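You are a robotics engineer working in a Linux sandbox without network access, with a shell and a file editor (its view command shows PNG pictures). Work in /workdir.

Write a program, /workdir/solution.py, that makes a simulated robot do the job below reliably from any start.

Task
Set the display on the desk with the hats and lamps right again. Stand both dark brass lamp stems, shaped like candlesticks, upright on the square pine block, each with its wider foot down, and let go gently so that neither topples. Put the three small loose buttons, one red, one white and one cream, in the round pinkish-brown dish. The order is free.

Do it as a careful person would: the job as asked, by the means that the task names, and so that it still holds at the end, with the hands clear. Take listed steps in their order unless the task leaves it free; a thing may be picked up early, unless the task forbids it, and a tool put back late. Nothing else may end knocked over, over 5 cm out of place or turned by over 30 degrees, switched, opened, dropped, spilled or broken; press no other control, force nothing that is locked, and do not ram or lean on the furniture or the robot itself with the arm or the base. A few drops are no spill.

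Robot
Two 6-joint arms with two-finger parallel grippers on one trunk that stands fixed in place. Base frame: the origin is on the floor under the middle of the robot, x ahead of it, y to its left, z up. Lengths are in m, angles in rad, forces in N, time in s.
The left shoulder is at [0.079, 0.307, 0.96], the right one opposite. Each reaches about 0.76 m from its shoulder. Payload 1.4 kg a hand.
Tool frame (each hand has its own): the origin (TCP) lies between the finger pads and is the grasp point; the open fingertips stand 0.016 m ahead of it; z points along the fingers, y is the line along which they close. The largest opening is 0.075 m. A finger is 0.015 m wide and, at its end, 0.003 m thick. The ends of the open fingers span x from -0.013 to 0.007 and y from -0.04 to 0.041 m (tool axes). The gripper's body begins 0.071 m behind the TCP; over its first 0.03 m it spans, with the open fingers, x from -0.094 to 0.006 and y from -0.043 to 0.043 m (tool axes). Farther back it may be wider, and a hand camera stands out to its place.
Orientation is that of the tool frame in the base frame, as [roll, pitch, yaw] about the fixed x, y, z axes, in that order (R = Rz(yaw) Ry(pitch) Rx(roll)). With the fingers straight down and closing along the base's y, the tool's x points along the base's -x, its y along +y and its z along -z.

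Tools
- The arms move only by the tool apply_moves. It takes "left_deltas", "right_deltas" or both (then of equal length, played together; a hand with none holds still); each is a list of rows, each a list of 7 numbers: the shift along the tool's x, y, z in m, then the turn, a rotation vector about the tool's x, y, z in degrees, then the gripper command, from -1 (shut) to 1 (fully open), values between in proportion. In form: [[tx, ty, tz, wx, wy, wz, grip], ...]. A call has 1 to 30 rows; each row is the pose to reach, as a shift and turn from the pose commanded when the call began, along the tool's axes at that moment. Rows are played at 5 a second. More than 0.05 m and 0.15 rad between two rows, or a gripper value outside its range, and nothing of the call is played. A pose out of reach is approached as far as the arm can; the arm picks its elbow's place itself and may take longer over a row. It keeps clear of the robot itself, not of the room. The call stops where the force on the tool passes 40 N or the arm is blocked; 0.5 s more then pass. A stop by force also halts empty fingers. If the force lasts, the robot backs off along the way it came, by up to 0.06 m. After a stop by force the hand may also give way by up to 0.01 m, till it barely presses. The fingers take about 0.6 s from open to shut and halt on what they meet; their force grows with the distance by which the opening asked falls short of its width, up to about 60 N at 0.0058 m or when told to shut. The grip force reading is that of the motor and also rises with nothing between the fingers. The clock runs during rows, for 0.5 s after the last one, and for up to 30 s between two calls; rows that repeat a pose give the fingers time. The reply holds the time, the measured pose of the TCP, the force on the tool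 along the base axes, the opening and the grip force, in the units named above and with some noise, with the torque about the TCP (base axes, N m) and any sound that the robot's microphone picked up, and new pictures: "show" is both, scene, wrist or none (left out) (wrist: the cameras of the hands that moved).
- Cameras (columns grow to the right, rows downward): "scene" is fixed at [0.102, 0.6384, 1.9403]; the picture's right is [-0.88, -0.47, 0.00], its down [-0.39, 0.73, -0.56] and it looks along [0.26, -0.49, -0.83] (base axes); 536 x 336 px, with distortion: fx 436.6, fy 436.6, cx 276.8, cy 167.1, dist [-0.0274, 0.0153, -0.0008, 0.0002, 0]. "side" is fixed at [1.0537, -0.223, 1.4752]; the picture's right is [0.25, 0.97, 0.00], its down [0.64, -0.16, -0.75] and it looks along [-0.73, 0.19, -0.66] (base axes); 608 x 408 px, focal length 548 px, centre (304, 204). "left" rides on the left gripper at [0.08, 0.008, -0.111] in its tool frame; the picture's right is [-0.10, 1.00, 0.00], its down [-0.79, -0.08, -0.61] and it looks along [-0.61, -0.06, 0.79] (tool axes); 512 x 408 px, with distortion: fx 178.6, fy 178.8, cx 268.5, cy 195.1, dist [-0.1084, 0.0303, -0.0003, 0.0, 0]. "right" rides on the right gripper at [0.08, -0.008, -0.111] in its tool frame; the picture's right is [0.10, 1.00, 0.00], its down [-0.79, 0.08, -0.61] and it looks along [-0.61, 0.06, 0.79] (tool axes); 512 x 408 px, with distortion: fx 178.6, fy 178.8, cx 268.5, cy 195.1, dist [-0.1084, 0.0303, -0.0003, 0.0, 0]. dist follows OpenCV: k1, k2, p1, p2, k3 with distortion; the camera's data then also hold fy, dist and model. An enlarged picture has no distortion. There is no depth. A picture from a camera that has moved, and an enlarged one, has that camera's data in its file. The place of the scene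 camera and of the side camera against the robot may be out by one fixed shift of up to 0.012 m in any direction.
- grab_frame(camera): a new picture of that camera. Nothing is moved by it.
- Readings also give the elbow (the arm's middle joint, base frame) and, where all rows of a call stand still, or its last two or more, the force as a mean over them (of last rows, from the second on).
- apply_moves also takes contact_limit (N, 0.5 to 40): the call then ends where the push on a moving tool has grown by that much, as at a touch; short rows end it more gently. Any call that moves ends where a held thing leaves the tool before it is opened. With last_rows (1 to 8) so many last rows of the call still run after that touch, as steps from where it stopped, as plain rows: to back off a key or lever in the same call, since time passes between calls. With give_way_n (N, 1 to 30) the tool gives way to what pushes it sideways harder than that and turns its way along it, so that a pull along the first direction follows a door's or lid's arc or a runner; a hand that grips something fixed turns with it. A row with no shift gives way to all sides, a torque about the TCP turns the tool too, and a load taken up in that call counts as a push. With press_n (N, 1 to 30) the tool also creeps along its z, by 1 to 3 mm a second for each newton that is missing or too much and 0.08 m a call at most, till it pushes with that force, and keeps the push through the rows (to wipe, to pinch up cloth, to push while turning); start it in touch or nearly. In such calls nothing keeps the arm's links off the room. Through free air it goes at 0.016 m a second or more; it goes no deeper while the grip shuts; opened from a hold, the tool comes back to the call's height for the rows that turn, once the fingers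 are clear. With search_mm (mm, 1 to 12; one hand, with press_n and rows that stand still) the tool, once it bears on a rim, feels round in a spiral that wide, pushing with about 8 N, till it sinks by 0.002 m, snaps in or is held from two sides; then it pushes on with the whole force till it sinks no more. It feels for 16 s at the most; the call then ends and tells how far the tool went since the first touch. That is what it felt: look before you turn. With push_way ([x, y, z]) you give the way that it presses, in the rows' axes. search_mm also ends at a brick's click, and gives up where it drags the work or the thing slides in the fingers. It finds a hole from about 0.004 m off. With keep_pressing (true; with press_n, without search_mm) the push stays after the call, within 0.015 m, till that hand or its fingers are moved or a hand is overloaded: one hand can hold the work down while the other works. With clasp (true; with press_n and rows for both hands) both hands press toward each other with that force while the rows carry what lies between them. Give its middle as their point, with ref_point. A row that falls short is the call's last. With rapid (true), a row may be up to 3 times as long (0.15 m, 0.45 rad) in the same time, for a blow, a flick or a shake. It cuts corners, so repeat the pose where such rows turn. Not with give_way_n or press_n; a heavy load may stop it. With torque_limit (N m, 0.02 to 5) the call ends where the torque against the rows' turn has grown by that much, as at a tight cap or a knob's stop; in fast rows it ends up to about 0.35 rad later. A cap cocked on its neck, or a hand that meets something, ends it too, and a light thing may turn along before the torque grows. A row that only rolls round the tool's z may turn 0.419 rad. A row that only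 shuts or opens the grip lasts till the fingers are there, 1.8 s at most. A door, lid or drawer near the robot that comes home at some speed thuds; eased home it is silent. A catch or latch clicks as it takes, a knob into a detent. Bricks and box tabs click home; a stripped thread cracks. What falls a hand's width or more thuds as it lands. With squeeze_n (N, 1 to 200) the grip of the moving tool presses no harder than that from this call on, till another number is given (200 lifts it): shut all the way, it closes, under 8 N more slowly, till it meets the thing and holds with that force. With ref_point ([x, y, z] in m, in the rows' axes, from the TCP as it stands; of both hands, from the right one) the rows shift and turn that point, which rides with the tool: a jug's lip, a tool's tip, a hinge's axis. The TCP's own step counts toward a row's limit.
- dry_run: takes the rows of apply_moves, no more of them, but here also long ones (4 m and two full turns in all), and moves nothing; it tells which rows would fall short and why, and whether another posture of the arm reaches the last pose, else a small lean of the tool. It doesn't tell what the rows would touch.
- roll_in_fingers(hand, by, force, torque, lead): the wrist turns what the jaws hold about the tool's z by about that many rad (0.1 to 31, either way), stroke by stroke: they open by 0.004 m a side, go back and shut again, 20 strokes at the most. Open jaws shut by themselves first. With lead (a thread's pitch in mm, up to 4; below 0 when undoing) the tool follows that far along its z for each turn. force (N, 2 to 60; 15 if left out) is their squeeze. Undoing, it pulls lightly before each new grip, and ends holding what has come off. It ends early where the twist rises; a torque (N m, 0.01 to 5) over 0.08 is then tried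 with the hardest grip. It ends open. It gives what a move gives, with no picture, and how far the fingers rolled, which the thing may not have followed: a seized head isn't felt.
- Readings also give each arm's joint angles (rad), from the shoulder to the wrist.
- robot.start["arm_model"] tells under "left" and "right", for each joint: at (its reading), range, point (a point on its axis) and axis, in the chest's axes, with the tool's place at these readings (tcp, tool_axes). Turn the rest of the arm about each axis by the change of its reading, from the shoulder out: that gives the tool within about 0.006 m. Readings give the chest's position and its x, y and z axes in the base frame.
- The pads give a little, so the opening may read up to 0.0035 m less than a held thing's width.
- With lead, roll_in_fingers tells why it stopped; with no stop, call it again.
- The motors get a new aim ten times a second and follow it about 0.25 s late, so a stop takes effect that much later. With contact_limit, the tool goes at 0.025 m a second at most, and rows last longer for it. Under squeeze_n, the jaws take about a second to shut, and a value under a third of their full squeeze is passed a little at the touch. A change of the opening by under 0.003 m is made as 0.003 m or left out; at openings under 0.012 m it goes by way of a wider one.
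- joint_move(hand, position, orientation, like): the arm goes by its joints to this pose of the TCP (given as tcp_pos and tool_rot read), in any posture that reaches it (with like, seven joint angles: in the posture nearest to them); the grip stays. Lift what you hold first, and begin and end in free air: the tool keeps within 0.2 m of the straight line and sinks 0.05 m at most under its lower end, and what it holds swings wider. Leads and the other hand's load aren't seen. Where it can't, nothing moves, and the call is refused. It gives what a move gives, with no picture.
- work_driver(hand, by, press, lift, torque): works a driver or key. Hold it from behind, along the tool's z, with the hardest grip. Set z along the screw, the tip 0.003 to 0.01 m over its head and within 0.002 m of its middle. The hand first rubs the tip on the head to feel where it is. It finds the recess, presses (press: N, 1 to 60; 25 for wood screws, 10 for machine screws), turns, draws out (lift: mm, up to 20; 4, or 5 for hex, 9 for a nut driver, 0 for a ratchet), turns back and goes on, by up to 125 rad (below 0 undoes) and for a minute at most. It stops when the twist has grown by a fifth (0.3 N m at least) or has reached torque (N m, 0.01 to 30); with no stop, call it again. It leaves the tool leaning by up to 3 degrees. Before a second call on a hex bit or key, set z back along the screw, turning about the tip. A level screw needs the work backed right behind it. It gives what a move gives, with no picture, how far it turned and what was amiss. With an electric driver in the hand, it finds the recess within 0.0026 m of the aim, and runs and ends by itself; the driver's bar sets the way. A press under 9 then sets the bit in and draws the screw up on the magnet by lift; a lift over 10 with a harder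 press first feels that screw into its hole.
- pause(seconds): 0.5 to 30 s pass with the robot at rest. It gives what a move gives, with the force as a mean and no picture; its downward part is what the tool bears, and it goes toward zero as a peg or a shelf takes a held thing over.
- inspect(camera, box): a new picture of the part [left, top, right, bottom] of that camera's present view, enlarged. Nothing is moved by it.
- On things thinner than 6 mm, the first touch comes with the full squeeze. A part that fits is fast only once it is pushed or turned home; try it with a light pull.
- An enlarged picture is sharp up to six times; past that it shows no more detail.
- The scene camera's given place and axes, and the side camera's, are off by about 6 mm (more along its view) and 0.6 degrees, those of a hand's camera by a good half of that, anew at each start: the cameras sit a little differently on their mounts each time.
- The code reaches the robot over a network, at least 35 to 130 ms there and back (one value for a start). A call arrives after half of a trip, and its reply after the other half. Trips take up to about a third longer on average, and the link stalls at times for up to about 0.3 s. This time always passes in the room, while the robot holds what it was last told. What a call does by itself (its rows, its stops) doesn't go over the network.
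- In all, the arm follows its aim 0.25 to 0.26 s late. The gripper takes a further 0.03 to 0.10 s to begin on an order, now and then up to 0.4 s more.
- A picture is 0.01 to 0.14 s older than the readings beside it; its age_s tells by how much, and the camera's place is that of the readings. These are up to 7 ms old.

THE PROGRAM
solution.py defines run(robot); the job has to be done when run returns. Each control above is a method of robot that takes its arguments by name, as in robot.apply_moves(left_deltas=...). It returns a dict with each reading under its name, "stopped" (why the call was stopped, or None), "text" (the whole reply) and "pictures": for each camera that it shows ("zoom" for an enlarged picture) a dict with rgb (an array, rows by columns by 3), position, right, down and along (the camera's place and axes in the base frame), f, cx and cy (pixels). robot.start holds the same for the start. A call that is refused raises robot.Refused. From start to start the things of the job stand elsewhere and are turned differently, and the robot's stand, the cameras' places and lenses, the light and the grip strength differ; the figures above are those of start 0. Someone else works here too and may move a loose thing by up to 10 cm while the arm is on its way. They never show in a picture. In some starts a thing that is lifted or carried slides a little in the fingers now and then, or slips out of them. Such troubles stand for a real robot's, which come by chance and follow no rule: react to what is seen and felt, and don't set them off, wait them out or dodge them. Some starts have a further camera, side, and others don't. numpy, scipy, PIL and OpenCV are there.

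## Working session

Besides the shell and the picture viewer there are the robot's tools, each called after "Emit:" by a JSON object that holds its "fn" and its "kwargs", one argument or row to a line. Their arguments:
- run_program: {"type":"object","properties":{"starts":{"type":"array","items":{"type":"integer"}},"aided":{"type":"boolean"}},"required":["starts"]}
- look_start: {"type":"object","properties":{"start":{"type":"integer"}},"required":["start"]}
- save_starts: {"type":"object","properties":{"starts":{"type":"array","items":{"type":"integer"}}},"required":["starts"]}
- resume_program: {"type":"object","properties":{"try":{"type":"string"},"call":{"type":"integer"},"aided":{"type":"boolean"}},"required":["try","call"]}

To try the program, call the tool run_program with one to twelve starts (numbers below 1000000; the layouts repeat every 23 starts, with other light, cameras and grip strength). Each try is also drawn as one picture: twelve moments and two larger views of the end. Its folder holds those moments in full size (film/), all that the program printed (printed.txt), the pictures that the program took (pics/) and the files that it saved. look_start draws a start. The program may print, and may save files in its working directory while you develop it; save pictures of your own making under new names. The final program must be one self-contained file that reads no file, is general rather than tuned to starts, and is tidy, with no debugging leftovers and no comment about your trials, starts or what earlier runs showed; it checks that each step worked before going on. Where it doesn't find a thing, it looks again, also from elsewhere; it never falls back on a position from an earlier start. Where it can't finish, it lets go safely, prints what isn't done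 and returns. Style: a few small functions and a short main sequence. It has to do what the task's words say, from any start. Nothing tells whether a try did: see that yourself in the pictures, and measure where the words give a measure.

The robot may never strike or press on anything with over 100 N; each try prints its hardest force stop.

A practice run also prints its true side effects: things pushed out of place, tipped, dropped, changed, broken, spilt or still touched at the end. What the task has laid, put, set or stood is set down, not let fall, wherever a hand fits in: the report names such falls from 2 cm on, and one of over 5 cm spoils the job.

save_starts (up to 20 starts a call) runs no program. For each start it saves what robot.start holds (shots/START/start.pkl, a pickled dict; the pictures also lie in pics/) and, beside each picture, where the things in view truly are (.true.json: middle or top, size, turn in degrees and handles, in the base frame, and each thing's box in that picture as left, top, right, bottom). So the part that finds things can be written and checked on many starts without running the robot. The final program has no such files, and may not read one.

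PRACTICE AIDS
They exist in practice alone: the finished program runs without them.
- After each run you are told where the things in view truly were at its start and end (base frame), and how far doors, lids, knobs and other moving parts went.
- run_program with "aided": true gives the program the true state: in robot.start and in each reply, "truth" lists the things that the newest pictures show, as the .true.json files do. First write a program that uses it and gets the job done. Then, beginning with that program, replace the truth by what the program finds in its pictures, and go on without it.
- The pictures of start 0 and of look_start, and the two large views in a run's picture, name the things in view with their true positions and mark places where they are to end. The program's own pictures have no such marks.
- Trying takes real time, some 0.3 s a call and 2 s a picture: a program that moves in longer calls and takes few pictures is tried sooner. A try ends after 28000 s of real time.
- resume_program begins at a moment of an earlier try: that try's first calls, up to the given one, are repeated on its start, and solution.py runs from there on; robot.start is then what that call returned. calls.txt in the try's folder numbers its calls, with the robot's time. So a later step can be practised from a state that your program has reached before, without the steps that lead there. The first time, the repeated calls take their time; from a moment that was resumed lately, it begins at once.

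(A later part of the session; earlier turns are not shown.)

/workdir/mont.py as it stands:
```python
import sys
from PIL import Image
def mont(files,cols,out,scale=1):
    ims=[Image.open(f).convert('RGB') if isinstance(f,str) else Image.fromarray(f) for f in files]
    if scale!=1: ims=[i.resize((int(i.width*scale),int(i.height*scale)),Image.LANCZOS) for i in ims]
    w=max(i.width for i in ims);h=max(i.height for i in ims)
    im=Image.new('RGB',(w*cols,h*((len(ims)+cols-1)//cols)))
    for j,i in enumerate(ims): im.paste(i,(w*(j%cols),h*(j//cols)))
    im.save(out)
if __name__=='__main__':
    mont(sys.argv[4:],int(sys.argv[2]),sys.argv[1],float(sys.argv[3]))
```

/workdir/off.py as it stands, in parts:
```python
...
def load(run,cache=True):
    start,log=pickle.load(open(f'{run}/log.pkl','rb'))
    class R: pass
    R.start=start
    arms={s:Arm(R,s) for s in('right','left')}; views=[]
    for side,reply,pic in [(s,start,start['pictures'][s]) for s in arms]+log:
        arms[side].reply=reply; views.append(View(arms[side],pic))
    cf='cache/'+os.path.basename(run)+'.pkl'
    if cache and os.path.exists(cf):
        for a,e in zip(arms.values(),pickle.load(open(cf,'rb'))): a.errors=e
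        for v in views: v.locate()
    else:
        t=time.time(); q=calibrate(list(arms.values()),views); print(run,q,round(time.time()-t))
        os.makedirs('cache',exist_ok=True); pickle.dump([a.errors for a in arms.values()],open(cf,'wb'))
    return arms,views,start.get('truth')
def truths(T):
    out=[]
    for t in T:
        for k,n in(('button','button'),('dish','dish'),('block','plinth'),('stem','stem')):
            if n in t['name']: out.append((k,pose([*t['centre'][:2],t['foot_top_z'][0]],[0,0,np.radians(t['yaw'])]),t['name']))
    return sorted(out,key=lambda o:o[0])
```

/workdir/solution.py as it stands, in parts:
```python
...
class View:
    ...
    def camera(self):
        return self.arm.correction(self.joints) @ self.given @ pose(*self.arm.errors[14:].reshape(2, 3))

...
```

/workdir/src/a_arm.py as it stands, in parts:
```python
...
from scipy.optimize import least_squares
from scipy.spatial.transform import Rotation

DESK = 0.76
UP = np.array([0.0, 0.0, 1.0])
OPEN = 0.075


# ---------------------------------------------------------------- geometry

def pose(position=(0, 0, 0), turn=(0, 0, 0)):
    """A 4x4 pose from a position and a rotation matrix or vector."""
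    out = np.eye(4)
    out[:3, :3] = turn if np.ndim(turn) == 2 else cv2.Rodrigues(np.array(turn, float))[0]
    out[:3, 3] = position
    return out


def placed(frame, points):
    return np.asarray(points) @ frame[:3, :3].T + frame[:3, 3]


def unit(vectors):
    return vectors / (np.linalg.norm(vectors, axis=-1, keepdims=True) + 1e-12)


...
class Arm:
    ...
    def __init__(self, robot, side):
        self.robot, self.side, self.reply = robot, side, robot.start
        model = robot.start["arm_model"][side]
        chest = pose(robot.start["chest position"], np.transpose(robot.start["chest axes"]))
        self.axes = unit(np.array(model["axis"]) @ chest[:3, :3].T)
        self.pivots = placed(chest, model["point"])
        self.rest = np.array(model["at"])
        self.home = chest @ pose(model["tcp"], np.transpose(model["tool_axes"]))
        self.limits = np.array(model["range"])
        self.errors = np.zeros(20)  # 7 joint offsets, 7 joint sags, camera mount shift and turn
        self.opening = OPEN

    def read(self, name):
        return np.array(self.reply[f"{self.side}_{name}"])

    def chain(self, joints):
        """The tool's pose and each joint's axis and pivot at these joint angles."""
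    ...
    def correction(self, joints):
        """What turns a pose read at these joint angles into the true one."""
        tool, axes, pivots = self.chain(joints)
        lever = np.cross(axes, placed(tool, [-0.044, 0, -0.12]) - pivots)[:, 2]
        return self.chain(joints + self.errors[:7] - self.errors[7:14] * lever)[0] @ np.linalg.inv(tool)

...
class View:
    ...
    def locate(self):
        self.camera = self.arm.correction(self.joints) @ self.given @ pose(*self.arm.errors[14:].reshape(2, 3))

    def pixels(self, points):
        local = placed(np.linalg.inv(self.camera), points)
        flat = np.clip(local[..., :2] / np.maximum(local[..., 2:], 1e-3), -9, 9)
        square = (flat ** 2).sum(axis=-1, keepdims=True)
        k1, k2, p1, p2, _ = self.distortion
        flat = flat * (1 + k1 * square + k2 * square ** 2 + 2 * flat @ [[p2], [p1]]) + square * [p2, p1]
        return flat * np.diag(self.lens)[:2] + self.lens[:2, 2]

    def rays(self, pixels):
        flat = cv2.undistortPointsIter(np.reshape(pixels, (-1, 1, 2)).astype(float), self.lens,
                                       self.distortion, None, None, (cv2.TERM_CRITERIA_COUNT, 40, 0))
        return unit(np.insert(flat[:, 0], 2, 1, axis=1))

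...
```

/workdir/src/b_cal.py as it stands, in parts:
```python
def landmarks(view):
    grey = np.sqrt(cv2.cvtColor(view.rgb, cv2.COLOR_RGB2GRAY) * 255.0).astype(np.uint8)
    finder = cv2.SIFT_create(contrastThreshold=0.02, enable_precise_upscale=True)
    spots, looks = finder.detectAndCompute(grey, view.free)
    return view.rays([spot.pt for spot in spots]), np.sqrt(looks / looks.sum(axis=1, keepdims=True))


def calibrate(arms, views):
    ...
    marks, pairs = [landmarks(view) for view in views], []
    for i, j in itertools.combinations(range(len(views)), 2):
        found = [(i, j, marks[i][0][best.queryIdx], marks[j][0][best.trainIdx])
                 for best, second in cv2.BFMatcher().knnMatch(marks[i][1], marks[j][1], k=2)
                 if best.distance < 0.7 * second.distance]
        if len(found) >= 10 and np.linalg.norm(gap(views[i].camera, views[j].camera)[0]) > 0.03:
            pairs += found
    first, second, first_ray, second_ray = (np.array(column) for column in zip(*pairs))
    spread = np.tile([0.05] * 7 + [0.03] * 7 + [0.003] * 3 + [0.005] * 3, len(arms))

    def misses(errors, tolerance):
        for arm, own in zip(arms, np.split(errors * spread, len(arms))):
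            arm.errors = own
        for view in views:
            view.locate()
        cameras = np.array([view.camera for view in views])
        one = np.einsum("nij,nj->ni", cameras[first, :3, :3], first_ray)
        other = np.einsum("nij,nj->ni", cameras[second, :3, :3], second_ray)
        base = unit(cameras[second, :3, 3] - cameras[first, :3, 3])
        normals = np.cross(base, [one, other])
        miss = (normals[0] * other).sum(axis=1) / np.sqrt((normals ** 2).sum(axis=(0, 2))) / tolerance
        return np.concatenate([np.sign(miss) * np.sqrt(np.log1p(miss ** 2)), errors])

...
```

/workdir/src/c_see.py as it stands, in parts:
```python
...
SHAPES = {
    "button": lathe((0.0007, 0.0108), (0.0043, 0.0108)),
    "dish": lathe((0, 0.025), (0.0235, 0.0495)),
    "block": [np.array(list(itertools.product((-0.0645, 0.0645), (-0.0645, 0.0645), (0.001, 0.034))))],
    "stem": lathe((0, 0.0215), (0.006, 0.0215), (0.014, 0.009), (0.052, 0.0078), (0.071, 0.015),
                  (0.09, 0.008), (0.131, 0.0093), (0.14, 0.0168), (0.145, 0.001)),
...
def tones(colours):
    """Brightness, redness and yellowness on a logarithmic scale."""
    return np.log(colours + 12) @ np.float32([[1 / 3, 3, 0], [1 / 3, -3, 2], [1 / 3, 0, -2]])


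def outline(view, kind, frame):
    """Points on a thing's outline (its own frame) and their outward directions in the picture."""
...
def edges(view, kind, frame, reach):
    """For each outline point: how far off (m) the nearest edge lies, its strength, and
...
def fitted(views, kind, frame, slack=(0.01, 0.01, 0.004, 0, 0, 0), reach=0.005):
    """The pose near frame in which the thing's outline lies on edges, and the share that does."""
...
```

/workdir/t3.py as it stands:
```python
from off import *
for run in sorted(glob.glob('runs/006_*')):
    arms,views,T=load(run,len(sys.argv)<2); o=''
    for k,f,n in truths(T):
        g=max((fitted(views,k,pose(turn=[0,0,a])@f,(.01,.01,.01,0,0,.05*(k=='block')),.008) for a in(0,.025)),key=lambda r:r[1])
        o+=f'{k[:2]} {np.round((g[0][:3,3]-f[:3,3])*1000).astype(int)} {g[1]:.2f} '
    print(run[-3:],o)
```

```bash
cd /workdir; cat > t4.py <<'E'
# gather feature matches and truth-anchored edge measurements for model research
from off import *
D={}
for run in sorted(glob.glob('runs/006_*')):
    arms,views,T=load(run); tr=truths(T)
    best=max(((sum(np.vstack([edges(v,k,G@f,.005) for v in views[2::3]])[:,1].mean() for k,f,n in tr),i,G) for i,G in enumerate(pose([.06,0,z],[0,0,a])@pose([-.06,0,0]) for a in np.radians(np.arange(-1.5,3.6,.5)) for z in(-.008,0,.006))))[2]
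    E=[];o=''
    for k,f,n in tr:
        g,s=fitted(views,k,best@f,(.01,.01,.01,0,0,.05*(k=='block')),.006); o+=f'{np.round((g[:3,3]-f[:3,3])*1000).astype(int)} {s:.2f} '
        if s<.5: continue
        for i,v in enumerate(views):
            pts,nor=outline(v,k,g); e=edges(v,k,g,.0015)
            if not len(e): continue
            px=v.pixels(placed(g,pts)+e[:,:1]*e[:,2:5]); ok=np.flatnonzero(e[:,1]>.5); ok=ok[::max(1,len(ok)//12)]
            if len(ok)==0: continue
            r=v.rays(px[ok]); t=v.rays(px[ok]+nor[ok]@[[0,1],[-1,0]])
            E+=list(np.column_stack([np.full(len(ok),i),placed(f,pts[ok]),unit(np.cross(r,t))]))
    print(run[-3:],o)
    marks,pairs=[landmarks(v) for v in views],[]
    for i,j in itertools.combinations(range(len(views)),2):
        fo=[(i,j,*marks[i][0][b.queryIdx],*marks[j][0][b.trainIdx]) for b,s in cv2.BFMatcher().knnMatch(marks[i][1],marks[j][1],k=2) if b.distance<.7*s.distance]
        if len(fo)>=10: pairs+=fo
    D[run]=dict(E=np.array(E),pairs=np.array(pairs))
pickle.dump(D,open('research.pkl','wb'))
E
cat > t5.py <<'E'
from off import *
D=pickle.load(open('research.pkl','rb'))
G=dict(off=[.05]*7,sag=[.03]*7,mt=[.003]*3,mr=[.005]*3,bl=[.005]*7,gain=[.02]*7,base=[.005]*3,baser=[.01]*3,link=[.002]*18,linkr=[.005]*18,f=[.01],pp=[.003]*2,k=[.01])
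def prep(run):
    arms,views,T=load(run); prev={}; V=[]
    for v in views:
        a=v.arm; tool,ax,pv=a.chain(v.joints); q0,s0=prev.get(a.side,(v.joints,np.zeros(7)))
        s=np.clip(s0+(v.joints-q0)/.01*(np.abs(v.joints-q0)>.004),-1,1); prev[a.side]=v.joints,s
        lever=np.cross(ax,placed(tool,[-0.044,0,-0.12])-pv)[:,2]
        V.append(dict(a=a,k=int(a.side=='left'),q=v.joints,s=s,lever=lever,mount=np.linalg.inv(tool)@v.given,zoom=v.lens[0,0]>200))
    return V
def cams(V,P):
    out=[]
    for v in V:
        p=P[v['k']]; a=v['a']; q=v['q']+p['off']-p['sag']*v['lever']+p['bl']*v['s']+p['gain']*(v['q']-a.rest)
        tool,ax,pv=a.chain(q); C=tool@v['mount']@pose(p['mt'],p['mr'])
        if p['link'].any() or p['linkr'].any():
            for n,j in enumerate((1,3,4,5,6)):
                B=np.array([ax[j],unit(np.cross(ax[j],pv[j]-pv[j-1])),unit(pv[j]-pv[j-1])])
                C=pose(pv[j]+p['link'][3*n:3*n+3]@B,p['linkr'][3*n:3*n+3]@B)@pose(-pv[j])@C
        out.append(pose(a.pivots[0]+p['base'],p['baser'])@pose(-a.pivots[0])@C)
    return np.array(out)
def solve(run,V,groups,truth,show=()):
    d=D[run]; E=d['E']; pr=d['pairs']; i=pr[:,0].astype(int); j=pr[:,1].astype(int); e=E[:,0].astype(int)
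    K=np.array([v['k'] for v in V]); Z=np.array([v['zoom'] for v in V])
    def unpack(x):
        P=[];n=0
        for k in(0,1):
            p={g:np.zeros(len(s)) for g,s in G.items()}
            for g in groups: p[g]=x[n:n+len(G[g])]*G[g]; n+=len(G[g])
            P.append(p)
        return P
    def parts(x):
        P=unpack(x); C=cams(V,P); f=np.array([p['f'][0] for p in P])[K]; pp=np.array([p['pp'] for p in P])[K]*Z[:,None]; kk=np.array([p['k'][0] for p in P])[K]
        def fix(r,i,s=1):
            u=r[:,:2]/r[:,2:]; return unit(np.c_[u*(1+s*f[i]+s*kk[i]*np.minimum((u*u).sum(1),4))[:,None]+s*pp[i],np.ones(len(u))])
        a=np.einsum('nij,nj->ni',C[i,:3,:3],fix(pr[:,2:5],i)); b=np.einsum('nij,nj->ni',C[j,:3,:3],fix(pr[:,5:8],j)); t=C[j,:3,3]-C[i,:3,3]; near=np.linalg.norm(t,axis=1)<.005
        n=np.cross(unit(t),[a,b]); m=(n[0]*b).sum(1)/np.sqrt((n**2).sum((0,2))+1e-12); m[near]=np.linalg.norm(a-b,axis=1)[near]*.5
        l=fix(np.einsum('nji,nj->ni',C[e,:3,:3],E[:,1:4]-C[e,:3,3]),e,-1)
        return m,(l*E[:,4:]).sum(1)
    rob=lambda m:np.sign(m)*np.sqrt(np.log1p(m*m))
    x=np.zeros(2*sum(len(G[g]) for g in groups))
    for k,v in((0,V[0]),(1,V[1])): x[k*len(x)//2:][:7]=v['a'].errors[:7]/.05
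    for tol in(.02,.003):
        def res(x):
            m,t=parts(x); return np.r_[rob(m/tol),rob(t/tol/1.5)*truth,x]
        r=least_squares(res,x,max_nfev=10,ftol=1e-5); x=r.x
    m,t=parts(x); P=unpack(x)
    print(run[-3:],'+'.join(groups[4:]),truth,'epi %.0f edge %.0f  med %.2f %.2f'%((rob(m/.003)**2).sum(),(rob(t/.0045)**2).sum(),np.median(abs(m))*1000,np.median(abs(t))*1000))
    for g in show: print('     ',g,*[p[g]*(1000 if g in('mt','base','link','f','pp','k','gain') else 57.3) for p in P])
    return P
B=['off','sag','mt','mr']
if __name__=='__main__':
  for run in ('runs/006_start0','runs/006_start4','runs/006_start7'):
    V=prep(run)
    solve(run,V,B,0); solve(run,V,B,1,B)
    for ex in(['bl'],['f','pp','k'],['base','baser'],['gain']): solve(run,V,B+ex,1,ex)
E
export OMP_NUM_THREADS=1; time python3 t4.py; time python3 t5.py
```

```text
rt0 [-5 12 -7] 0.82 [ 4 13 -9] 0.72 [  3  15 -10] 0.86 [  7  13 -10] 0.83 [  1  14 -10] 0.75 [-8 16 -9] 0.79 [ 4 10 -7] 0.72 
rt1 [ 1  7 -1] 0.76 [ 4 12 -2] 0.58 [ 5 11  1] 0.78 [ 8 10  1] 0.79 [ 5 10 -3] 0.64 [ 1  9 -4] 0.71 [7 8 1] 0.65 
t11 [-11  14  -3] 0.75 [  3  15 -10] 0.62 [ 6 16 -5] 0.72 [ 0 19 -3] 0.90 [-2 17 -6] 0.66 [ -2  22 -14] 0.54 [ 3 14 -2] 0.62 
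t14 [ -6   0 -12] 0.43 [ -1   6 -12] 0.42 [-7  5 -8] 0.51 [-7  6 -9] 0.62 [-5  4 -8] 0.34 [  1   5 -11] 0.41 [-4  6 -9] 0.43 
t15 [-10   8  -6] 0.64 [ 0  9 -7] 0.67 [-3 12 -5] 0.76 [-2  7 -6] 0.75 [-2  9 -9] 0.61 [ -6  11 -12] 0.56 [-3  9 -8] 0.58 
t21 [-7  8 -7] 0.81 [ 0  7 -8] 0.67 [-3  9 -7] 0.89 [-2  7 -3] 0.76 [-2  8 -8] 0.79 [-7 10 -9] 0.73 [ 0  6 -3] 0.68 
rt4 [-9 26 -5] 0.34 [16 19 -7] 0.40 [11 26 -9] 0.41 [ 15  20 -10] 0.23 [ 4 24 -4] 0.28 [-11  28 -12] 0.43 [10 27 -9] 0.46 
rt7 [-9 -5 -1] 0.76 [-11  -6  -3] 0.74 [-12  -5  -1] 0.78 [-11  -5  -1] 0.69 [-8 -6 -3] 0.72 [-6 -6 -2] 0.72 [-9 -5  0] 0.66 
rt0  0 epi 6884 edge 6476  med 2.34 22.34
rt0  1 epi 7224 edge 855  med 2.71 2.25
      off [ 1.72 -1.65  0.   -0.4  -1.51  4.36  2.44] [-0.49  3.34 -0.   -4.27  3.85  1.07 -0.1 ]
      sag [ 0.    2.51 -0.    1.56 -4.14 -0.87  0.  ] [-0.   -2.04 -0.    3.97 -0.75 -4.49 -0.01]
      mt [ 1.73 -1.99 -1.52] [ -0.13   0.38 -10.24]
      mr [-0.12 -0.16 -0.14] [ 0.17 -0.11 -0.14]
rt0 bl 1 epi 7095 edge 766  med 2.51 2.07
      bl [-0.07  0.07  0.    0.04 -0.02  0.01 -0.01] [-0.06 -0.   -0.   -0.09  0.03 -0.07 -0.09]
rt0 f+pp+k 1 epi 7200 edge 845  med 2.66 2.20
      f [-0.18] [3.98]
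      pp [-0.38 -1.13] [ 0.98 -0.95]
      k [1.98] [3.27]
rt0 base+baser 1 epi 6871 edge 517  med 2.30 1.63
      base [-7.24  4.08 -2.25] [13.28  0.19 -0.01]
      baser [-0.04 -1.01  0.04] [ 0.1  -0.59 -0.02]
rt0 gain 1 epi 7037 edge 703  med 2.51 1.89
      gain [ 4.17 -4.02 -0.   -5.68 -9.39  1.75 -0.83] [-11.43  -8.94  -0.    10.46   8.95  -0.06 -10.1 ]
real	1m1.568s
user	1m18.555s
sys	0m3.194s
Traceback (most recent call last):
  File "/workdir/t5.py", line 56, in <module>
    solve(run,V,B,0); solve(run,V,B,1,B)
    ~~~~~^^^^^^^^^^^
  File "/workdir/t5.py", line 24, in solve
    d=D[run]; E=d['E']; pr=d['pairs']; i=pr[:,0].astype(int); j=pr[:,1].astype(int); e=E[:,0].astype(int)
                                                                                       ~^^^^^
IndexError: too many indices for array: array is 1-dimensional, but 2 were indexed

real	0m26.699s
user	0m26.056s
sys	0m0.169s
```

```bash
cd /workdir; cat > t6.py <<'E'
from t5 import *
for run in sys.argv[1:]:
    V=prep(run)
    solve(run,V,B+['bl'],1)
    solve(run,V,B+['bl','base','baser'],1,['base','baser'])
    solve(run,V,B+['bl','base','baser','gain'],1,['gain'])
    solve(run,V,B+['bl','base','baser','link','linkr'],1,['link','linkr'])
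    solve(run,V,B+['bl','base','baser','f','pp','k'],1,B+['bl','base','baser','f','pp','k'])
E
export OMP_NUM_THREADS=1; (python3 t6.py runs/006_start0 > o1.txt & python3 t6.py runs/006_start7 >o2.txt; wait); cat o1.txt o2.txt
```

```text
rt0 bl 1 epi 7095 edge 766  med 2.51 2.07
rt0 bl+base+baser 1 epi 6765 edge 503  med 2.17 1.60
      base [-6.51  2.74 -0.98] [12.81  0.41  1.88]
      baser [ 0.03 -1.26  0.05] [ 0.16 -0.48 -0.01]
rt0 bl+base+baser+gain 1 epi 6748 edge 493  med 2.16 1.59
      gain [-2.5  -4.82 -0.   -3.04 -3.09 -2.02 -3.45] [-3.91  3.94  0.    3.07 -0.28 -2.94 -4.67]
rt0 bl+base+baser+link+linkr 1 epi 6729 edge 488  med 2.14 1.57
      link [-0.45 -1.01 -0.36 -0.45  0.16 -1.07 -0.45  0.18 -0.8   0.93  0.44  0.13 -0.06 -1.08  0.65  0.    0.   -0.  ] [ 0.94 -0.96 -0.49  0.94  0.08 -0.23  0.94 -0.28 -0.13  0.31  0.94 -1.56  1.52  0.99 -1.24  0.   -0.    0.  ]
      linkr [ 0.01 -0.45 -0.21 -0.01 -0.1  -0.14 -0.02 -0.03  0.19  0.04  0.06  0.29  0.02 -0.2   0.03 -0.   -0.   -0.  ] [ 0.01 -0.06 -0.04  0.   -0.12  0.04  0.03 -0.05  0.05  0.01  0.06  0.05  0.01 -0.01 -0.02  0.    0.    0.  ]
rt0 bl+base+baser+f+pp+k 1 epi 6752 edge 500  med 2.15 1.59
      off [ 1.17  0.26  0.    0.01 -2.49  4.2   2.33] [0.34 0.11 0.   1.09 2.45 0.95 0.49]
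      sag [ 0.    0.55 -0.    0.64 -1.55  0.61  0.  ] [-0.    1.    0.   -2.53  2.9  -0.11 -0.  ]
      mt [ 0.31 -1.16 -1.25] [ 0.37 -3.54 -9.21]
      mr [ 0.04 -0.09 -0.03] [ 0.03 -0.01 -0.03]
      bl [-0.05  0.1   0.    0.05 -0.01  0.   -0.07] [-0.06 -0.01 -0.    0.    0.01 -0.03 -0.07]
      base [-6.42  2.73 -0.94] [12.8   0.39  1.83]
      baser [-0.01 -1.25  0.05] [ 0.16 -0.48 -0.01]
      f [-1.56] [2.25]
      pp [ 0.55 -1.16] [-0.03 -0.91]
      k [0.51] [-0.48]
rt7 bl 1 epi 7289 edge 677  med 1.91 2.02
rt7 bl+base+baser 1 epi 7082 edge 522  med 1.70 1.70
      base [ 8.92 -0.74 -2.21] [ 3.39  2.18 -0.52]
      baser [-0.06 -0.79  0.01] [ 0.22 -0.45 -0.  ]
rt7 bl+base+baser+gain 1 epi 7069 edge 518  med 1.68 1.71
      gain [-2.47 -3.53  0.   -2.63 -3.6  -2.5  -2.52] [-2.82 -9.24  0.   -4.62 -2.95 -2.19 -0.6 ]
rt7 bl+base+baser+link+linkr 1 epi 7041 edge 506  med 1.63 1.68
      link [-0.92 -1.27 -1.01 -0.92  0.05 -0.92 -0.92 -0.16 -0.67  0.64  0.92 -1.66 -1.94 -0.7  -0.81 -0.   -0.   -0.  ] [ 0.77 -1.03 -0.44  0.77  0.15 -1.99  0.77 -0.09 -1.19 -0.15  0.77  0.61  0.42 -1.74 -0.17  0.    0.   -0.  ]
      linkr [ 0.   -0.17 -0.07 -0.   -0.01  0.    0.01 -0.01  0.03  0.01 -0.02  0.22 -0.01 -0.03 -0.   -0.   -0.   -0.  ] [ 0.01  0.02  0.   -0.   -0.05  0.1   0.   -0.22 -0.    0.   -0.01 -0.07  0.03 -0.02 -0.01  0.    0.    0.  ]
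rt7 bl+base+baser+f+pp+k 1 epi 7070 edge 517  med 1.67 1.71
      off [ 0.34 -0.21 -0.    0.3   1.32  0.22 -0.43] [ 0.03  0.52 -0.    0.03  0.3   0.06  4.02]
      sag [ 0.    0.99  0.    0.    1.71  0.12 -0.  ] [ 0.   -0.18 -0.   -1.5   0.3   0.66  0.  ]
      mt [-0.81  0.9  -7.58] [ 2.6   0.48 -0.32]
      mr [0.09 0.02 0.05] [-0.26  0.41  0.18]
      bl [-0.06  0.03 -0.    0.01 -0.01 -0.04 -0.03] [-0.06  0.03 -0.    0.01 -0.02 -0.04 -0.04]
      base [ 9.06 -0.72 -2.39] [ 3.21  1.94 -0.46]
      baser [-0.09 -0.78  0.01] [ 0.27 -0.42 -0.  ]
      f [0.55] [0.73]
      pp [-0.14 -1.11] [-1.12 -1.25]
      k [0.72] [-0.07]
```

```bash
cd /workdir
python3 - <<'E'
s=open('src/a_arm.py').read()
s=s.replace("self.errors = np.zeros(20)  # 7 joint offsets, 7 joint sags, camera mount shift and turn","self.set_errors(np.zeros(len(ERROR_SIZES)))")
s=s.replace('''    def read(self, name):''','''    def set_errors(self, errors):
        self.errors = errors
        self.offsets, self.sags = errors[:7], errors[7:14]
        self.base, self.mount = (pose(*part) for part in errors[14:].reshape(2, 2, 3))

    def read(self, name):''')
s=s.replace("return self.chain(joints + self.errors[:7] - self.errors[7:14] * lever)[0] @ np.linalg.inv(tool)","return self.base @ self.chain(joints + self.offsets - self.sags * lever)[0] @ np.linalg.inv(tool)")
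s=s.replace("self.given @ pose(*self.arm.errors[14:].reshape(2, 3))","self.given @ self.arm.mount")
s=s.replace("OPEN = 0.075\n","""OPEN = 0.075
# Likely sizes of an arm's errors: joint offsets, joint sags, base shift and turn, camera shift and turn.
ERROR_SIZES = np.repeat([0.05, 0.02, 0.007, 0.01, 0.003, 0.005], [7, 7, 3, 3, 3, 3])
""")
open('src/a_arm.py','w').write(s)
s=open('src/b_cal.py').read()
s=s.replace("np.tile([0.05] * 7 + [0.03] * 7 + [0.003] * 3 + [0.005] * 3, len(arms))","np.tile(ERROR_SIZES, len(arms))").replace("arm.errors = own","arm.set_errors(own)")
open('src/b_cal.py','w').write(s)
s=open('off.py').read()
s=s.replace("a.errors=e","a.set_errors(e)")
open('off.py','w').write(s)
E
cat > t1.py <<'E'
from off import *
ims=[]
for run in sorted(glob.glob('runs/006_*')):
    arms,views,T=load(run,False)
    for a in arms.values():
        print('  ',np.degrees(a.errors[:7]),a.errors[14:17]*1000,np.degrees(a.errors[17:20]),a.errors[20:23]*1000)
        V=[v for v in views if v.arm is a and v.lens[0,0]<200]; v=V[-1]
        im=np.percentile([w.rgb for w in V],80,axis=0); im=((im/255)**.5*255).astype(np.uint8)
        im=cv2.resize(im[170:260,205:335],None,fx=3.5,fy=3.5,interpolation=cv2.INTER_CUBIC)
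        tips=placed(a.tool,[[.006,.0385,.016],[.006,-.0385,.016]])
        for col in((0,255,0),(255,0,0)):
            for x,y in (v.pixels(tips)+.5-[205,170])*3.5-.5: cv2.circle(im,(int(round(x)),int(round(y))),2,col,-1)
            a.mount=np.eye(4); v.locate()
        ims.append(im)
mont(ims,4,'pics/m.png')
E
export OMP_NUM_THREADS=1; python3 t1.py; python3 t3.py
```

```text
runs/006_start0 (np.float64(0.6550618415025194), 4314) 10
   [ 1.89  0.34 -0.   -0.21 -2.4   4.44  2.17] [-1.4   0.75  0.67] [-0.07 -0.29  0.03] [-0.61 -0.86 -0.8 ]
   [-0.58  0.28 -0.   -0.12  3.07  0.96  0.48] [ 1.4  -0.75 -0.67] [ 0.07  0.29 -0.03] [ 0.65 -2.57 -9.7 ]
runs/006_start1 (np.float64(0.7060240963855422), 4098) 10
   [ 1.14  0.18 -0.   -0.53 -2.48 -1.12  1.07] [-1.76 -4.52  2.16] [-0.19  0.26 -0.05] [ 3.23 -1.54 -5.06]
   [-1.96  0.04  0.    0.51 -0.16 -1.5  -0.43] [ 1.76  4.52 -2.16] [ 0.19 -0.26  0.05] [ 1.33  2.18 -0.38]
runs/006_start11 (np.float64(0.7286729857819905), 5856) 11
   [ 1.73  1.08 -0.   -0.19 -1.49  0.52  1.61] [-1.41 -2.36  4.78] [-0.1  -0.24  0.  ] [-0.53  0.73  3.95]
   [-0.75  0.52  0.   -2.42  6.52  1.49 -2.12] [ 1.41  2.36 -4.78] [ 0.1   0.24 -0.  ] [-1.17 -1.37 -5.32]
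runs/006_start14 (np.float64(0.6991563055062167), 4452) 11
   [ 1.66 -0.33  0.    0.15  1.26 -1.01  0.91] [-1.88 -1.5   3.53] [-0.06  0.4  -0.01] [ 2.37 -1.76  4.25]
   [-1.64  0.8  -0.    0.32  3.78 -0.02 -0.25] [ 1.88  1.5  -3.53] [ 0.06 -0.4   0.01] [-3.45  1.16  0.83]
runs/006_start15 (np.float64(0.716861691924036), 5161) 13
   [ 0.81  0.7   0.   -0.49 -0.64  1.69 -1.32] [-0.73 -1.67  1.85] [-0.28 -0.47 -0.  ] [-0.48  0.3  -3.59]
   [-0.48 -0.71  0.   -0.29  4.7  -0.82 -1.37] [ 0.73  1.67 -1.85] [0.28 0.47 0.  ] [ 1.14  1.32 -0.05]
runs/006_start21 (np.float64(0.6815010371487837), 5251) 12
   [ 0.59  0.46 -0.   -0.06 -1.51 -0.94  0.07] [-0.96 -1.22  1.87] [-0.03 -0.05 -0.02] [-4.6   1.06 -7.86]
   [-1.09  0.43 -0.    0.51  1.28 -1.39 -5.03] [ 0.96  1.22 -1.87] [0.03 0.05 0.02] [2.26 5.71 0.14]
runs/006_start4 (np.float64(0.6650215916101172), 4811) 12
   [ 1.63  0.98 -0.   -0.71  1.04 -0.82 -2.68] [-2.07  1.04  0.68] [ 0.09  0.03 -0.  ] [ 1.51 -1.14 -8.62]
   [-2.    1.29  0.   -0.51  6.72  0.44 -0.17] [ 2.07 -1.04 -0.68] [-0.09 -0.03  0.  ] [ 1.46 -1.39  0.63]
runs/006_start7 (np.float64(0.703310175725378), 4842) 11
   [-0.69 -0.12  0.    0.12  1.36  0.32 -0.46] [ 1.01 -2.3  -0.38] [-0.04 -0.22 -0.01] [-0.85  1.24 -7.69]
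   [ 1.08  0.58 -0.   -0.69  0.6   0.15  3.97] [-1.01  2.3   0.38] [0.04 0.22 0.01] [ 1.78  1.41 -0.44]
rt0 bl [-5  4 -5] 0.82 bu [ 1  9 -4] 0.63 bu [11 17  3] 0.56 bu [ 1  4 -7] 0.84 di [-1  6 -8] 0.76 st [-6  6 -7] 0.80 st [ 0  3 -4] 0.72 
rt1 bl [ 1 10 -1] 0.75 bu [ 7 15 -3] 0.59 bu [ 8 14  0] 0.78 bu [12 12  0] 0.81 di [ 7 13 -4] 0.65 st [ 1 12 -3] 0.71 st [8 9 1] 0.66 
t11 bl [-11  10  -2] 0.76 bu [ 5 -3 -2] 0.41 bu [ 1 11 -4] 0.73 bu [17 17  0] 0.34 di [-4 12 -5] 0.66 st [-8 17 -6] 0.56 st [-2 10  0] 0.61 
t14 bl [-7 -2 -5] 0.46 bu [ 3 12 -1] 0.44 bu [ 7 16  1] 0.42 bu [ 3 -1 -2] 0.51 di [-3  2 -2] 0.29 st [-5 17 -1] 0.39 st [ 4 13 -2] 0.37 
t15 bl [-12   0  -1] 0.66 bu [-8 -2 -3] 0.69 bu [-10   3   0] 0.75 bu [-10   0   0] 0.76 di [-7  1 -3] 0.61 st [-10   2  -5] 0.68 st [-6  2 -1] 0.50 
t21 bl [-7  6 -8] 0.81 bu [-1  3 -8] 0.65 bu [ 1 -6  1] 0.48 bu [-3  4 -4] 0.77 di [-3  6 -9] 0.78 st [-6  7 -9] 0.73 st [-1  4 -3] 0.68 
rt4 bl [-5 -2 -4] 0.40 bu [ 0 -5 -2] 0.42 bu [ 5 -4 -1] 0.42 bu [ 9 12 -3] 0.21 di [ 2 14 -2] 0.24 st [-3 16 -1] 0.35 st [0 0 0] 0.47 
rt7 bl [-9 -8 -2] 0.75 bu [ 7  0 -3] 0.39 bu [ 5  1 -1] 0.30 bu [10  7 -1] 0.50 di [-9 -6 -1] 0.56 st [-5 -9 -4] 0.72 st [-3  1 -2] 0.35 
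```

View /workdir/pics/m.png

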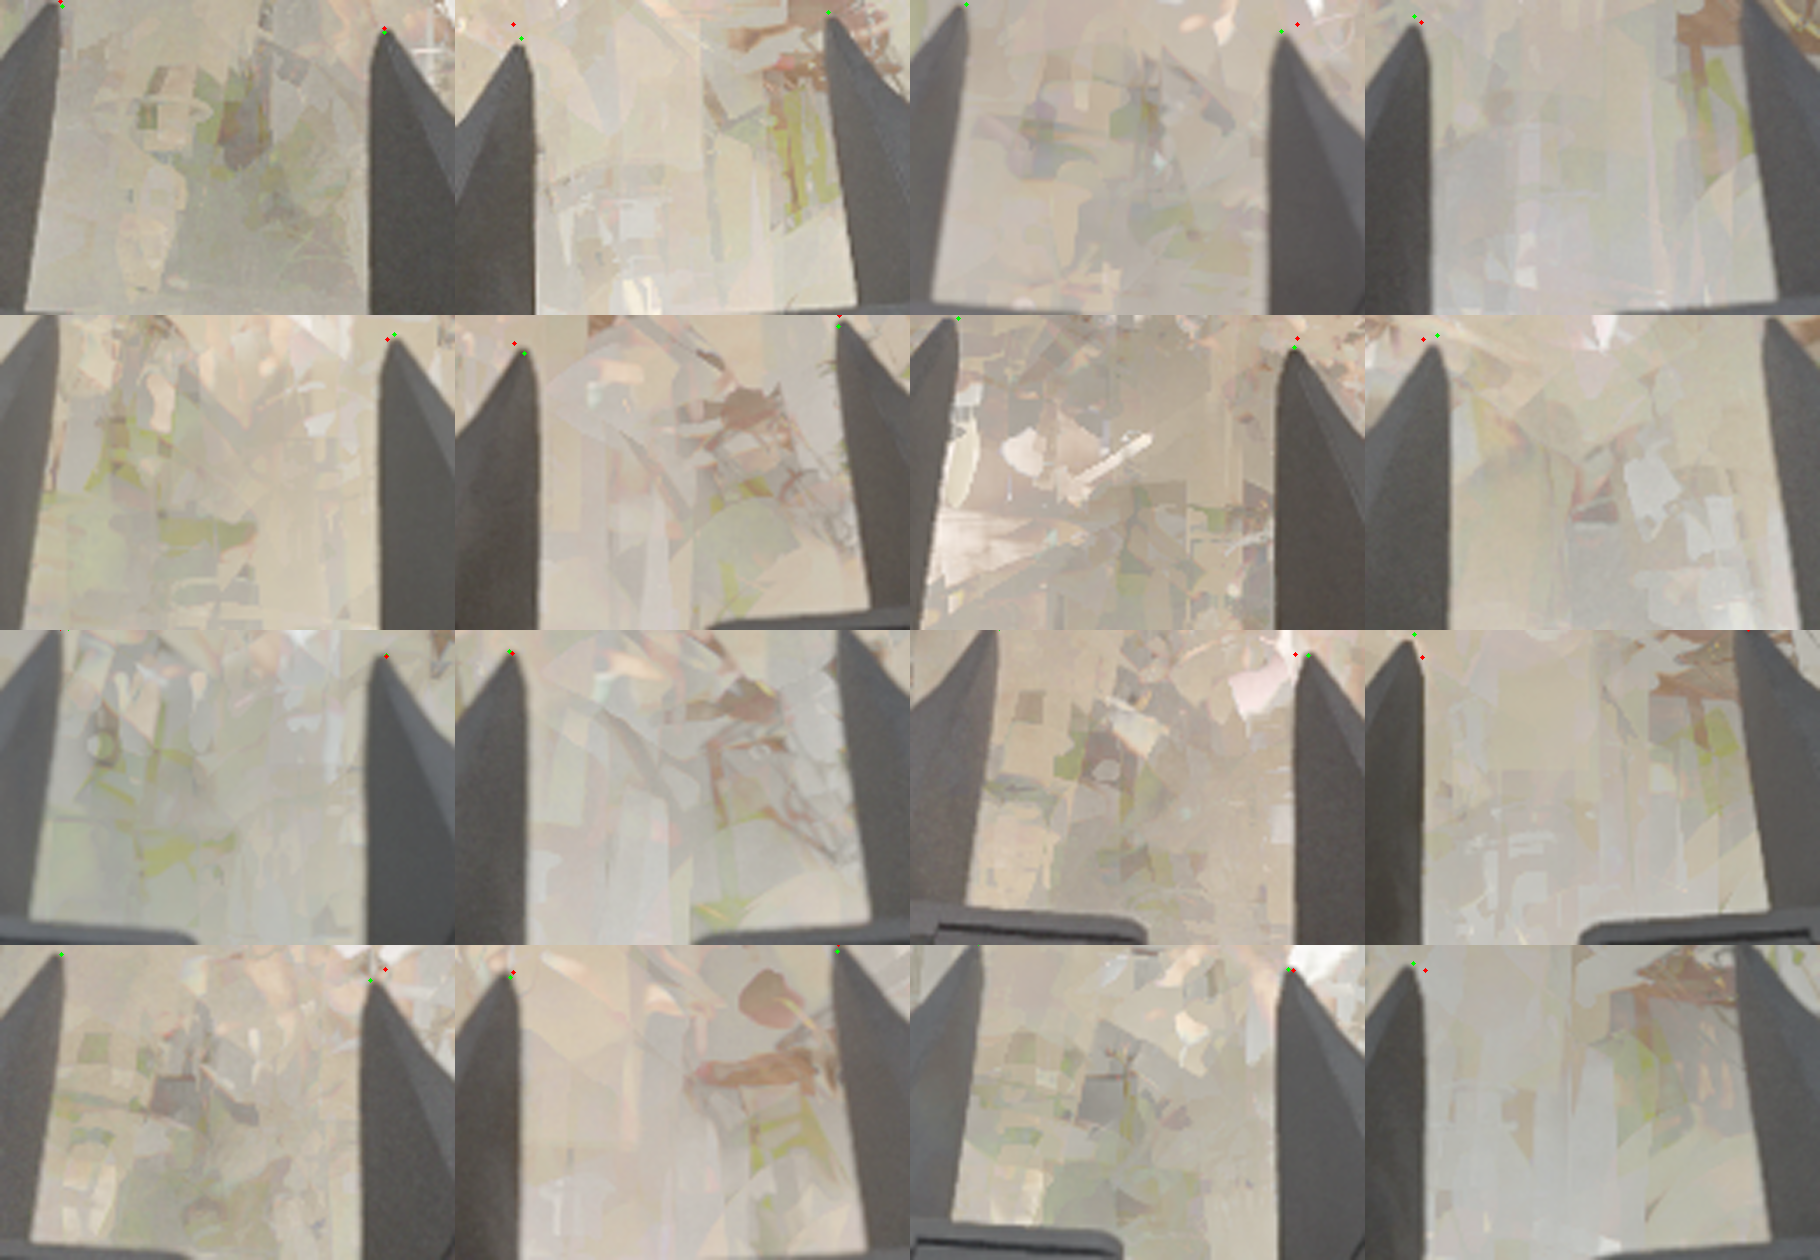

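```bash
cd /workdir; cat >> src/c_see.py <<'E'


def edge_field(image, floor):
    """Edges as complex numbers: their size saturates at 1, their angle is twice the edge's."""
    along_x, along_y = np.gradient(np.atleast_3d(cv2.GaussianBlur(image, (0, 0), 0.7)), axis=(0, 1))
    field = ((along_x + 1j * along_y) ** 2).sum(axis=2)
    return field / (np.abs(field) + floor ** 2)


def level_grid(height, step):
    x, y = np.meshgrid(np.arange(0.24, 0.86, step), np.arange(-0.62, 0.46, step), indexing="ij")
    return np.stack([x, y, np.full_like(x, height)], axis=-1)


def guesses(views, kind, rests, count):
    """The poses, of those given at x = y = 0, whose outline from above best matches the edges."""
    corners = placed(rests[0], np.vstack(SHAPES[kind]))
    widths = np.hypot(*corners.T[:2])
    grid = level_grid(corners[widths > widths.max() - 1e-4, 2].max(), 0.002)
    field, seen_by = 0, 0.1 * len(views)
    for view in views:
        colours, seen = view.colours(grid)
        seen &= unit(view.camera[:3, 3] - grid)[..., 2] > 0.35
        field, seen_by = field + seen * edge_field(tones(colours), 0.06), seen_by + seen
    scores = []
    for rest in rests:
        shape = np.zeros((111, 111), np.float32)
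        for piece in SHAPES[kind]:
            cells = (placed(rest, piece)[:, 1::-1] / 0.002 + 55) * 16
            cv2.fillConvexPoly(shape, cv2.convexHull(cells.astype(np.int32)), 1, shift=4)
        pattern = edge_field(shape, 1).conj()[::-1, ::-1]
        scores.append(fftconvolve(field / seen_by, pattern / np.abs(pattern).sum(), "same").real)
    best, turn = np.max(scores, axis=0), np.argmax(scores, axis=0)
    peaks = sorted(zip(*np.nonzero(best == ndimage.maximum_filter(best, 11))), key=lambda cell: -best[cell])
    return [(pose(grid[cell] * [1, 1, 0]) @ rests[turn[cell]], best[cell]) for cell in peaks[:count]]


def tint(views, kind, frame):
    """The thing's median brightness, redness and yellowness."""
    inner = np.vstack([0.6 * piece + 0.4 * piece.mean(axis=0) for piece in SHAPES[kind]])
    colours = [seen[0][seen[1]] for seen in (view.colours(placed(frame, inner)[None]) for view in views)]
    return np.median(tones(np.vstack(colours)), axis=0)
E
sed -i 's/^from scipy.spatial.transform/from scipy.signal import fftconvolve\nfrom scipy.spatial.transform/' src/a_arm.py
cat > t3.py <<'E'
from off import *
for run in sorted(glob.glob('runs/006_*')):
    arms,views,T=load(run); tr=truths(T); z=DESK; print(run)
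    for k,n in(('block',2),('dish',3),('stem',6),('button',6)):
        o=''
        for g,s in guesses(views,k,[pose([0,0,z],[0,0,a]) for a in (np.arange(0,1.57,.06) if k=='block' else [0])],n):
            sl=(.01,.01,.01,0,0,.05*(k=='block'))
            f,m=fitted(views,k,g,sl)
            d=min((f[:3,3]-t[1][:3,3] for t in tr if t[0]==k),key=np.linalg.norm)
            if np.linalg.norm(d)<.035:
                if k=='block': z=f[2,3]
                fa=[fitted([v for v in views if v.arm is a],k,f,sl) for a in arms.values()]
                o+=f'{s:.2f}/{m:.2f} {np.round(d*1000).astype(int)} d{np.round((fa[0][0]-fa[1][0])[:3,3]*1000).astype(int)} {tint(views,k,f).round(1)}; '
            else: o+=f'X{s:.2f}/{m:.2f}; '
        print('  ',k,o)
E
export OMP_NUM_THREADS=1; time python3 t3.py
```

```text
runs/006_start0
   block 0.43/0.82 [-5  4 -5] d[0 0 0] [5.  0.4 0.5]; X0.27/0.40; 
   dish 0.48/0.76 [-2  6 -7] d[-2  0  3] [5.1 0.6 0.1]; X0.20/0.31; 0.19/0.37 [19 23 -6] d[ 1  2 -6] [5.4 0.3 0.1]; 
   stem 0.55/0.79 [-7  6 -7] d[ 1 -1 -1] [3.  0.5 0.6]; 0.46/0.72 [ 0  3 -4] d[ 0 -1  1] [4.  0.3 0.8]; X0.31/0.29; X0.28/0.41; X0.25/0.29; X0.25/0.43; 
   button 0.64/0.85 [-1  5 -7] d[ 2 -1 -1] [5.1 0.1 0.2]; 0.54/0.84 [ 1  4 -7] d[ 2 -2 -3] [4.9 0.3 0.5]; 0.47/0.72 [-1  6 -6] d[0 0 0] [4.4 2.6 0. ]; X0.37/0.50; X0.34/0.67; X0.33/0.65; 
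runs/006_start1
   block 0.60/0.75 [ 1 10 -1] d[-1 -1  1] [4.9 0.4 0.4]; X0.28/0.38; 
   dish 0.47/0.65 [ 7 13 -4] d[-1  2  2] [4.6 0.8 0.1]; X0.24/0.30; X0.24/0.32; 
   stem 0.47/0.71 [ 1 12 -3] d[ 0  1 -2] [3.  0.5 0.6]; 0.41/0.66 [8 9 1] d[ 0 -1  0] [4.  0.3 0.7]; X0.32/0.32; X0.32/0.33; X0.27/0.25; X0.27/0.26; 
   button 0.74/0.59 [ 6 15 -3] d[ 0  2 -3] [3.7 3.1 0.2]; 0.71/0.78 [ 8 14  0] d[-3  1  3] [5.1 0.2 0.1]; 0.66/0.81 [12 12 -1] d[-2  3  3] [4.9 0.3 0.4]; X0.33/0.58; X0.32/0.58; X0.32/0.40; 
runs/006_start11
   block 0.49/0.76 [-11  10  -2] d[ 0 -1  0] [5.  0.5 0.5]; X0.29/0.36; 
   dish 0.44/0.69 [-6 13 -5] d[-1  1  1] [5.2 0.5 0.2]; X0.25/0.31; X0.24/0.29; 
   stem 0.53/0.81 [-11  18  -9] d[-2  0  1] [3.  0.6 0.7]; 0.39/0.61 [-2 11  0] d[ 1 -3  0] [4.1 0.4 0.7]; X0.33/0.35; X0.29/0.30; X0.26/0.29; X0.26/0.34; 
   button 0.73/0.60 [-5 15 -6] d[-2  4  1] [3.8 3.1 0.4]; 0.71/0.89 [-4 13 -3] d[-1  2  1] [5.  0.3 0.4]; 0.52/0.73 [ 0 11 -4] d[0 0 0] [5.  0.2 0.2]; X0.33/0.49; X0.30/0.62; X0.28/0.59; 
runs/006_start14
   block 0.44/0.76 [-23  13  -6] d[ 4  3 -4] [5.  0.4 0.5]; X0.26/0.25; 
   dish 0.54/0.75 [-18  15  -6] d[ 2  0 -2] [5.1 0.6 0.1]; X0.24/0.34; X0.22/0.32; 
   stem 0.47/0.67 [-12  13  -4] d[ 3 -2 -1] [4.1 0.4 0.8]; 0.35/0.73 [-21  17 -10] d[ 3  0 -1] [3.  0.6 0.6]; X0.29/0.29; X0.25/0.35; X0.24/0.42; X0.22/0.28; 
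   button 0.57/0.65 [-13  16  -6] d[-1  4  0] [3.7 3.1 0.4]; 0.56/0.76 [-11  14  -4] d[ 2 -1 -3] [5.  0.2 0.2]; 0.49/0.77 [-9 15 -6] d[ 6 -4 -8] [4.8 0.4 0.5]; X0.40/0.52; X0.34/0.63; X0.30/0.59; 
runs/006_start15
   block 0.56/0.66 [-12   0  -1] d[ 1 -3 -1] [5.  0.3 0.4]; X0.30/0.34; 
   dish 0.45/0.60 [-8  2 -3] d[-3  3  1] [5.1 0.4 0.1]; X0.25/0.24; X0.25/0.28; 
   stem 0.57/0.68 [-11   2  -5] d[-1  0  1] [3.  0.4 0.6]; 0.41/0.57 [-12   2   0] d[-2  1  2] [3.8 0.3 0.7]; X0.33/0.32; X0.26/0.24; X0.25/0.25; X0.24/0.17; 
   button 0.69/0.75 [-10   3   0] d[-2  2  3] [5.1 0.1 0.1]; 0.66/0.69 [-10   0  -1] d[ 3 -2  0] [3.7 2.7 0.4]; 0.58/0.76 [-10   0   0] d[ 1 -2 -1] [ 5.5 -0.   0.1]; X0.49/0.58; X0.30/0.60; X0.29/0.57; 
runs/006_start21
   block 0.41/0.81 [-7  6 -8] d[ 0  0 -1] [4.9 0.5 0.5]; X0.15/0.37; 
   dish 0.59/0.79 [-3  5 -9] d[ 0 -1 -1] [5.  0.7 0.1]; X0.22/0.35; X0.22/0.33; 
   stem 0.50/0.73 [-6  7 -9] d[ 0  0 -3] [3.  0.5 0.5]; 0.43/0.67 [-1  4 -3] d[ 1 -3 -1] [4.1 0.4 0.7]; X0.34/0.47; X0.33/0.37; X0.33/0.45; X0.30/0.44; 
   button 0.76/0.89 [-4  6 -7] d[ 2 -1 -2] [5.  0.2 0.2]; 0.68/0.67 [-1  5 -8] d[ 2  0 -3] [3.7 3.4 0.3]; 0.52/0.77 [-3  4 -4] d[ 2 -4 -3] [5.4 0.1 0.1]; X0.37/0.63; X0.32/0.44; X0.31/0.51; 
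runs/006_start4
   block 0.42/0.67 [-21  13  -4] d[ 2 -2 -1] [5.  0.4 0.5]; X0.27/0.34; 
   dish 0.47/0.63 [-13  14  -8] d[-2  2  1] [5.2 0.5 0.1]; X0.21/0.30; X0.20/0.28; 
   stem 0.45/0.71 [-22  18 -10] d[ 4  0 -2] [3.  0.6 0.6]; 0.40/0.61 [-15  16  -4] d[ 3 -3 -2] [3.9 0.4 0.8]; X0.29/0.24; X0.27/0.24; X0.26/0.31; X0.24/0.39; 
   button 0.64/0.79 [-11  12  -4] d[-1  1  1] [5.5 0.1 0. ]; 0.63/0.77 [-13  10  -4] d[-1  2  3] [5.5 0.1 0.1]; 0.62/0.71 [-9 12 -5] d[0 2 1] [ 4.6  2.6 -0.1]; X0.47/0.62; X0.26/0.44; X0.25/0.50; 
runs/006_start7
   block 0.52/0.75 [-9 -8 -2] d[-1  1 -1] [4.9 0.4 0.4]; X0.26/0.33; 
   dish 0.57/0.72 [-10 -10  -4] d[ 1 -2 -5] [4.6 0.6 0.2]; X0.21/0.28; X0.21/0.28; 
   stem 0.47/0.67 [-11  -8  -1] d[ 1 -2 -2] [3.8 0.3 0.7]; 0.42/0.72 [-5 -9 -4] d[ 0  0 -2] [3.  0.4 0.6]; X0.36/0.36; X0.36/0.29; X0.29/0.38; X0.27/0.21; 
   button 0.74/0.75 [-13  -9  -3] d[ 0  0 -1] [3.6 3.2 0.2]; 0.61/0.79 [-15  -9  -2] d[ 1 -3 -2] [4.9 0.1 0.2]; X0.33/0.58; 0.31/0.68 [-13  -9  -2] d[ 0 -2 -2] [5.  0.2 0.4]; X0.30/0.58; X0.26/0.53; 
real	0m46.581s
user	0m44.309s
sys	0m2.913s
```

```bash
cd /workdir
cat > t7.py <<'E'
from off import *
import warnings; warnings.simplefilter('ignore')
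ims=[]
def cm(h): return cv2.applyColorMap(np.clip((h-DESK)/.42*255,0,255).astype(np.uint8),cv2.COLORMAP_TURBO)[::-1,::-1,::-1]
for run in ('runs/006_start1','runs/006_start14','runs/006_start11'):
    arms,views,T=load(run); Z=np.arange(.76,1.19,.005); A=[];N=[];M=[]
    t=time.time()
    for z in Z:
        g=level_grid(z,.005); C,S=map(np.array,zip(*[v.colours(g) for v in views])); L=tones(C)
        n=S.sum(0); w=S[...,None]
        mean=(L*w).sum(0)/np.maximum(n,1)[...,None]
        for _ in range(2):
            k=S/(1+((L-mean)**2).sum(-1)/.3**2)**2; mean=(L*k[...,None]).sum(0)/(k.sum(0)[...,None]+1e-9)
        A.append((S&(((L-mean)**2).sum(-1)<.4**2)).sum(0)/(n+1)); M.append(mean)
        D=L-ndimage.gaussian_filter(L,(0,1.2,1.2,0)); D=D*w/np.sqrt(ndimage.gaussian_filter((D*D).sum(-1),(0,1.2,1.2))+.03**2)[...,None]
        N.append(ndimage.gaussian_filter((D.sum(0)**2).sum(-1)-(D*D).sum((0,-1)),1.2)/(n*(n-1)+8))
    A,N,M=map(np.array,(A,N,M)); print(time.time()-t)
    top=lambda O:np.where(O.any(0),Z[len(Z)-1-O[::-1].argmax(0)],DESK)
    ims+=[cm(top(A>.75)),cm(top(N>.25)),cm(top(N>.4))]
mont(ims,3,'pics/m.png',2.8)
E
export OMP_NUM_THREADS=1; time python3 t7.py
```

```text
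10.8746657371521
10.709961652755737
10.590710639953613
real	0m33.244s
user	0m32.657s
sys	0m0.416s
```

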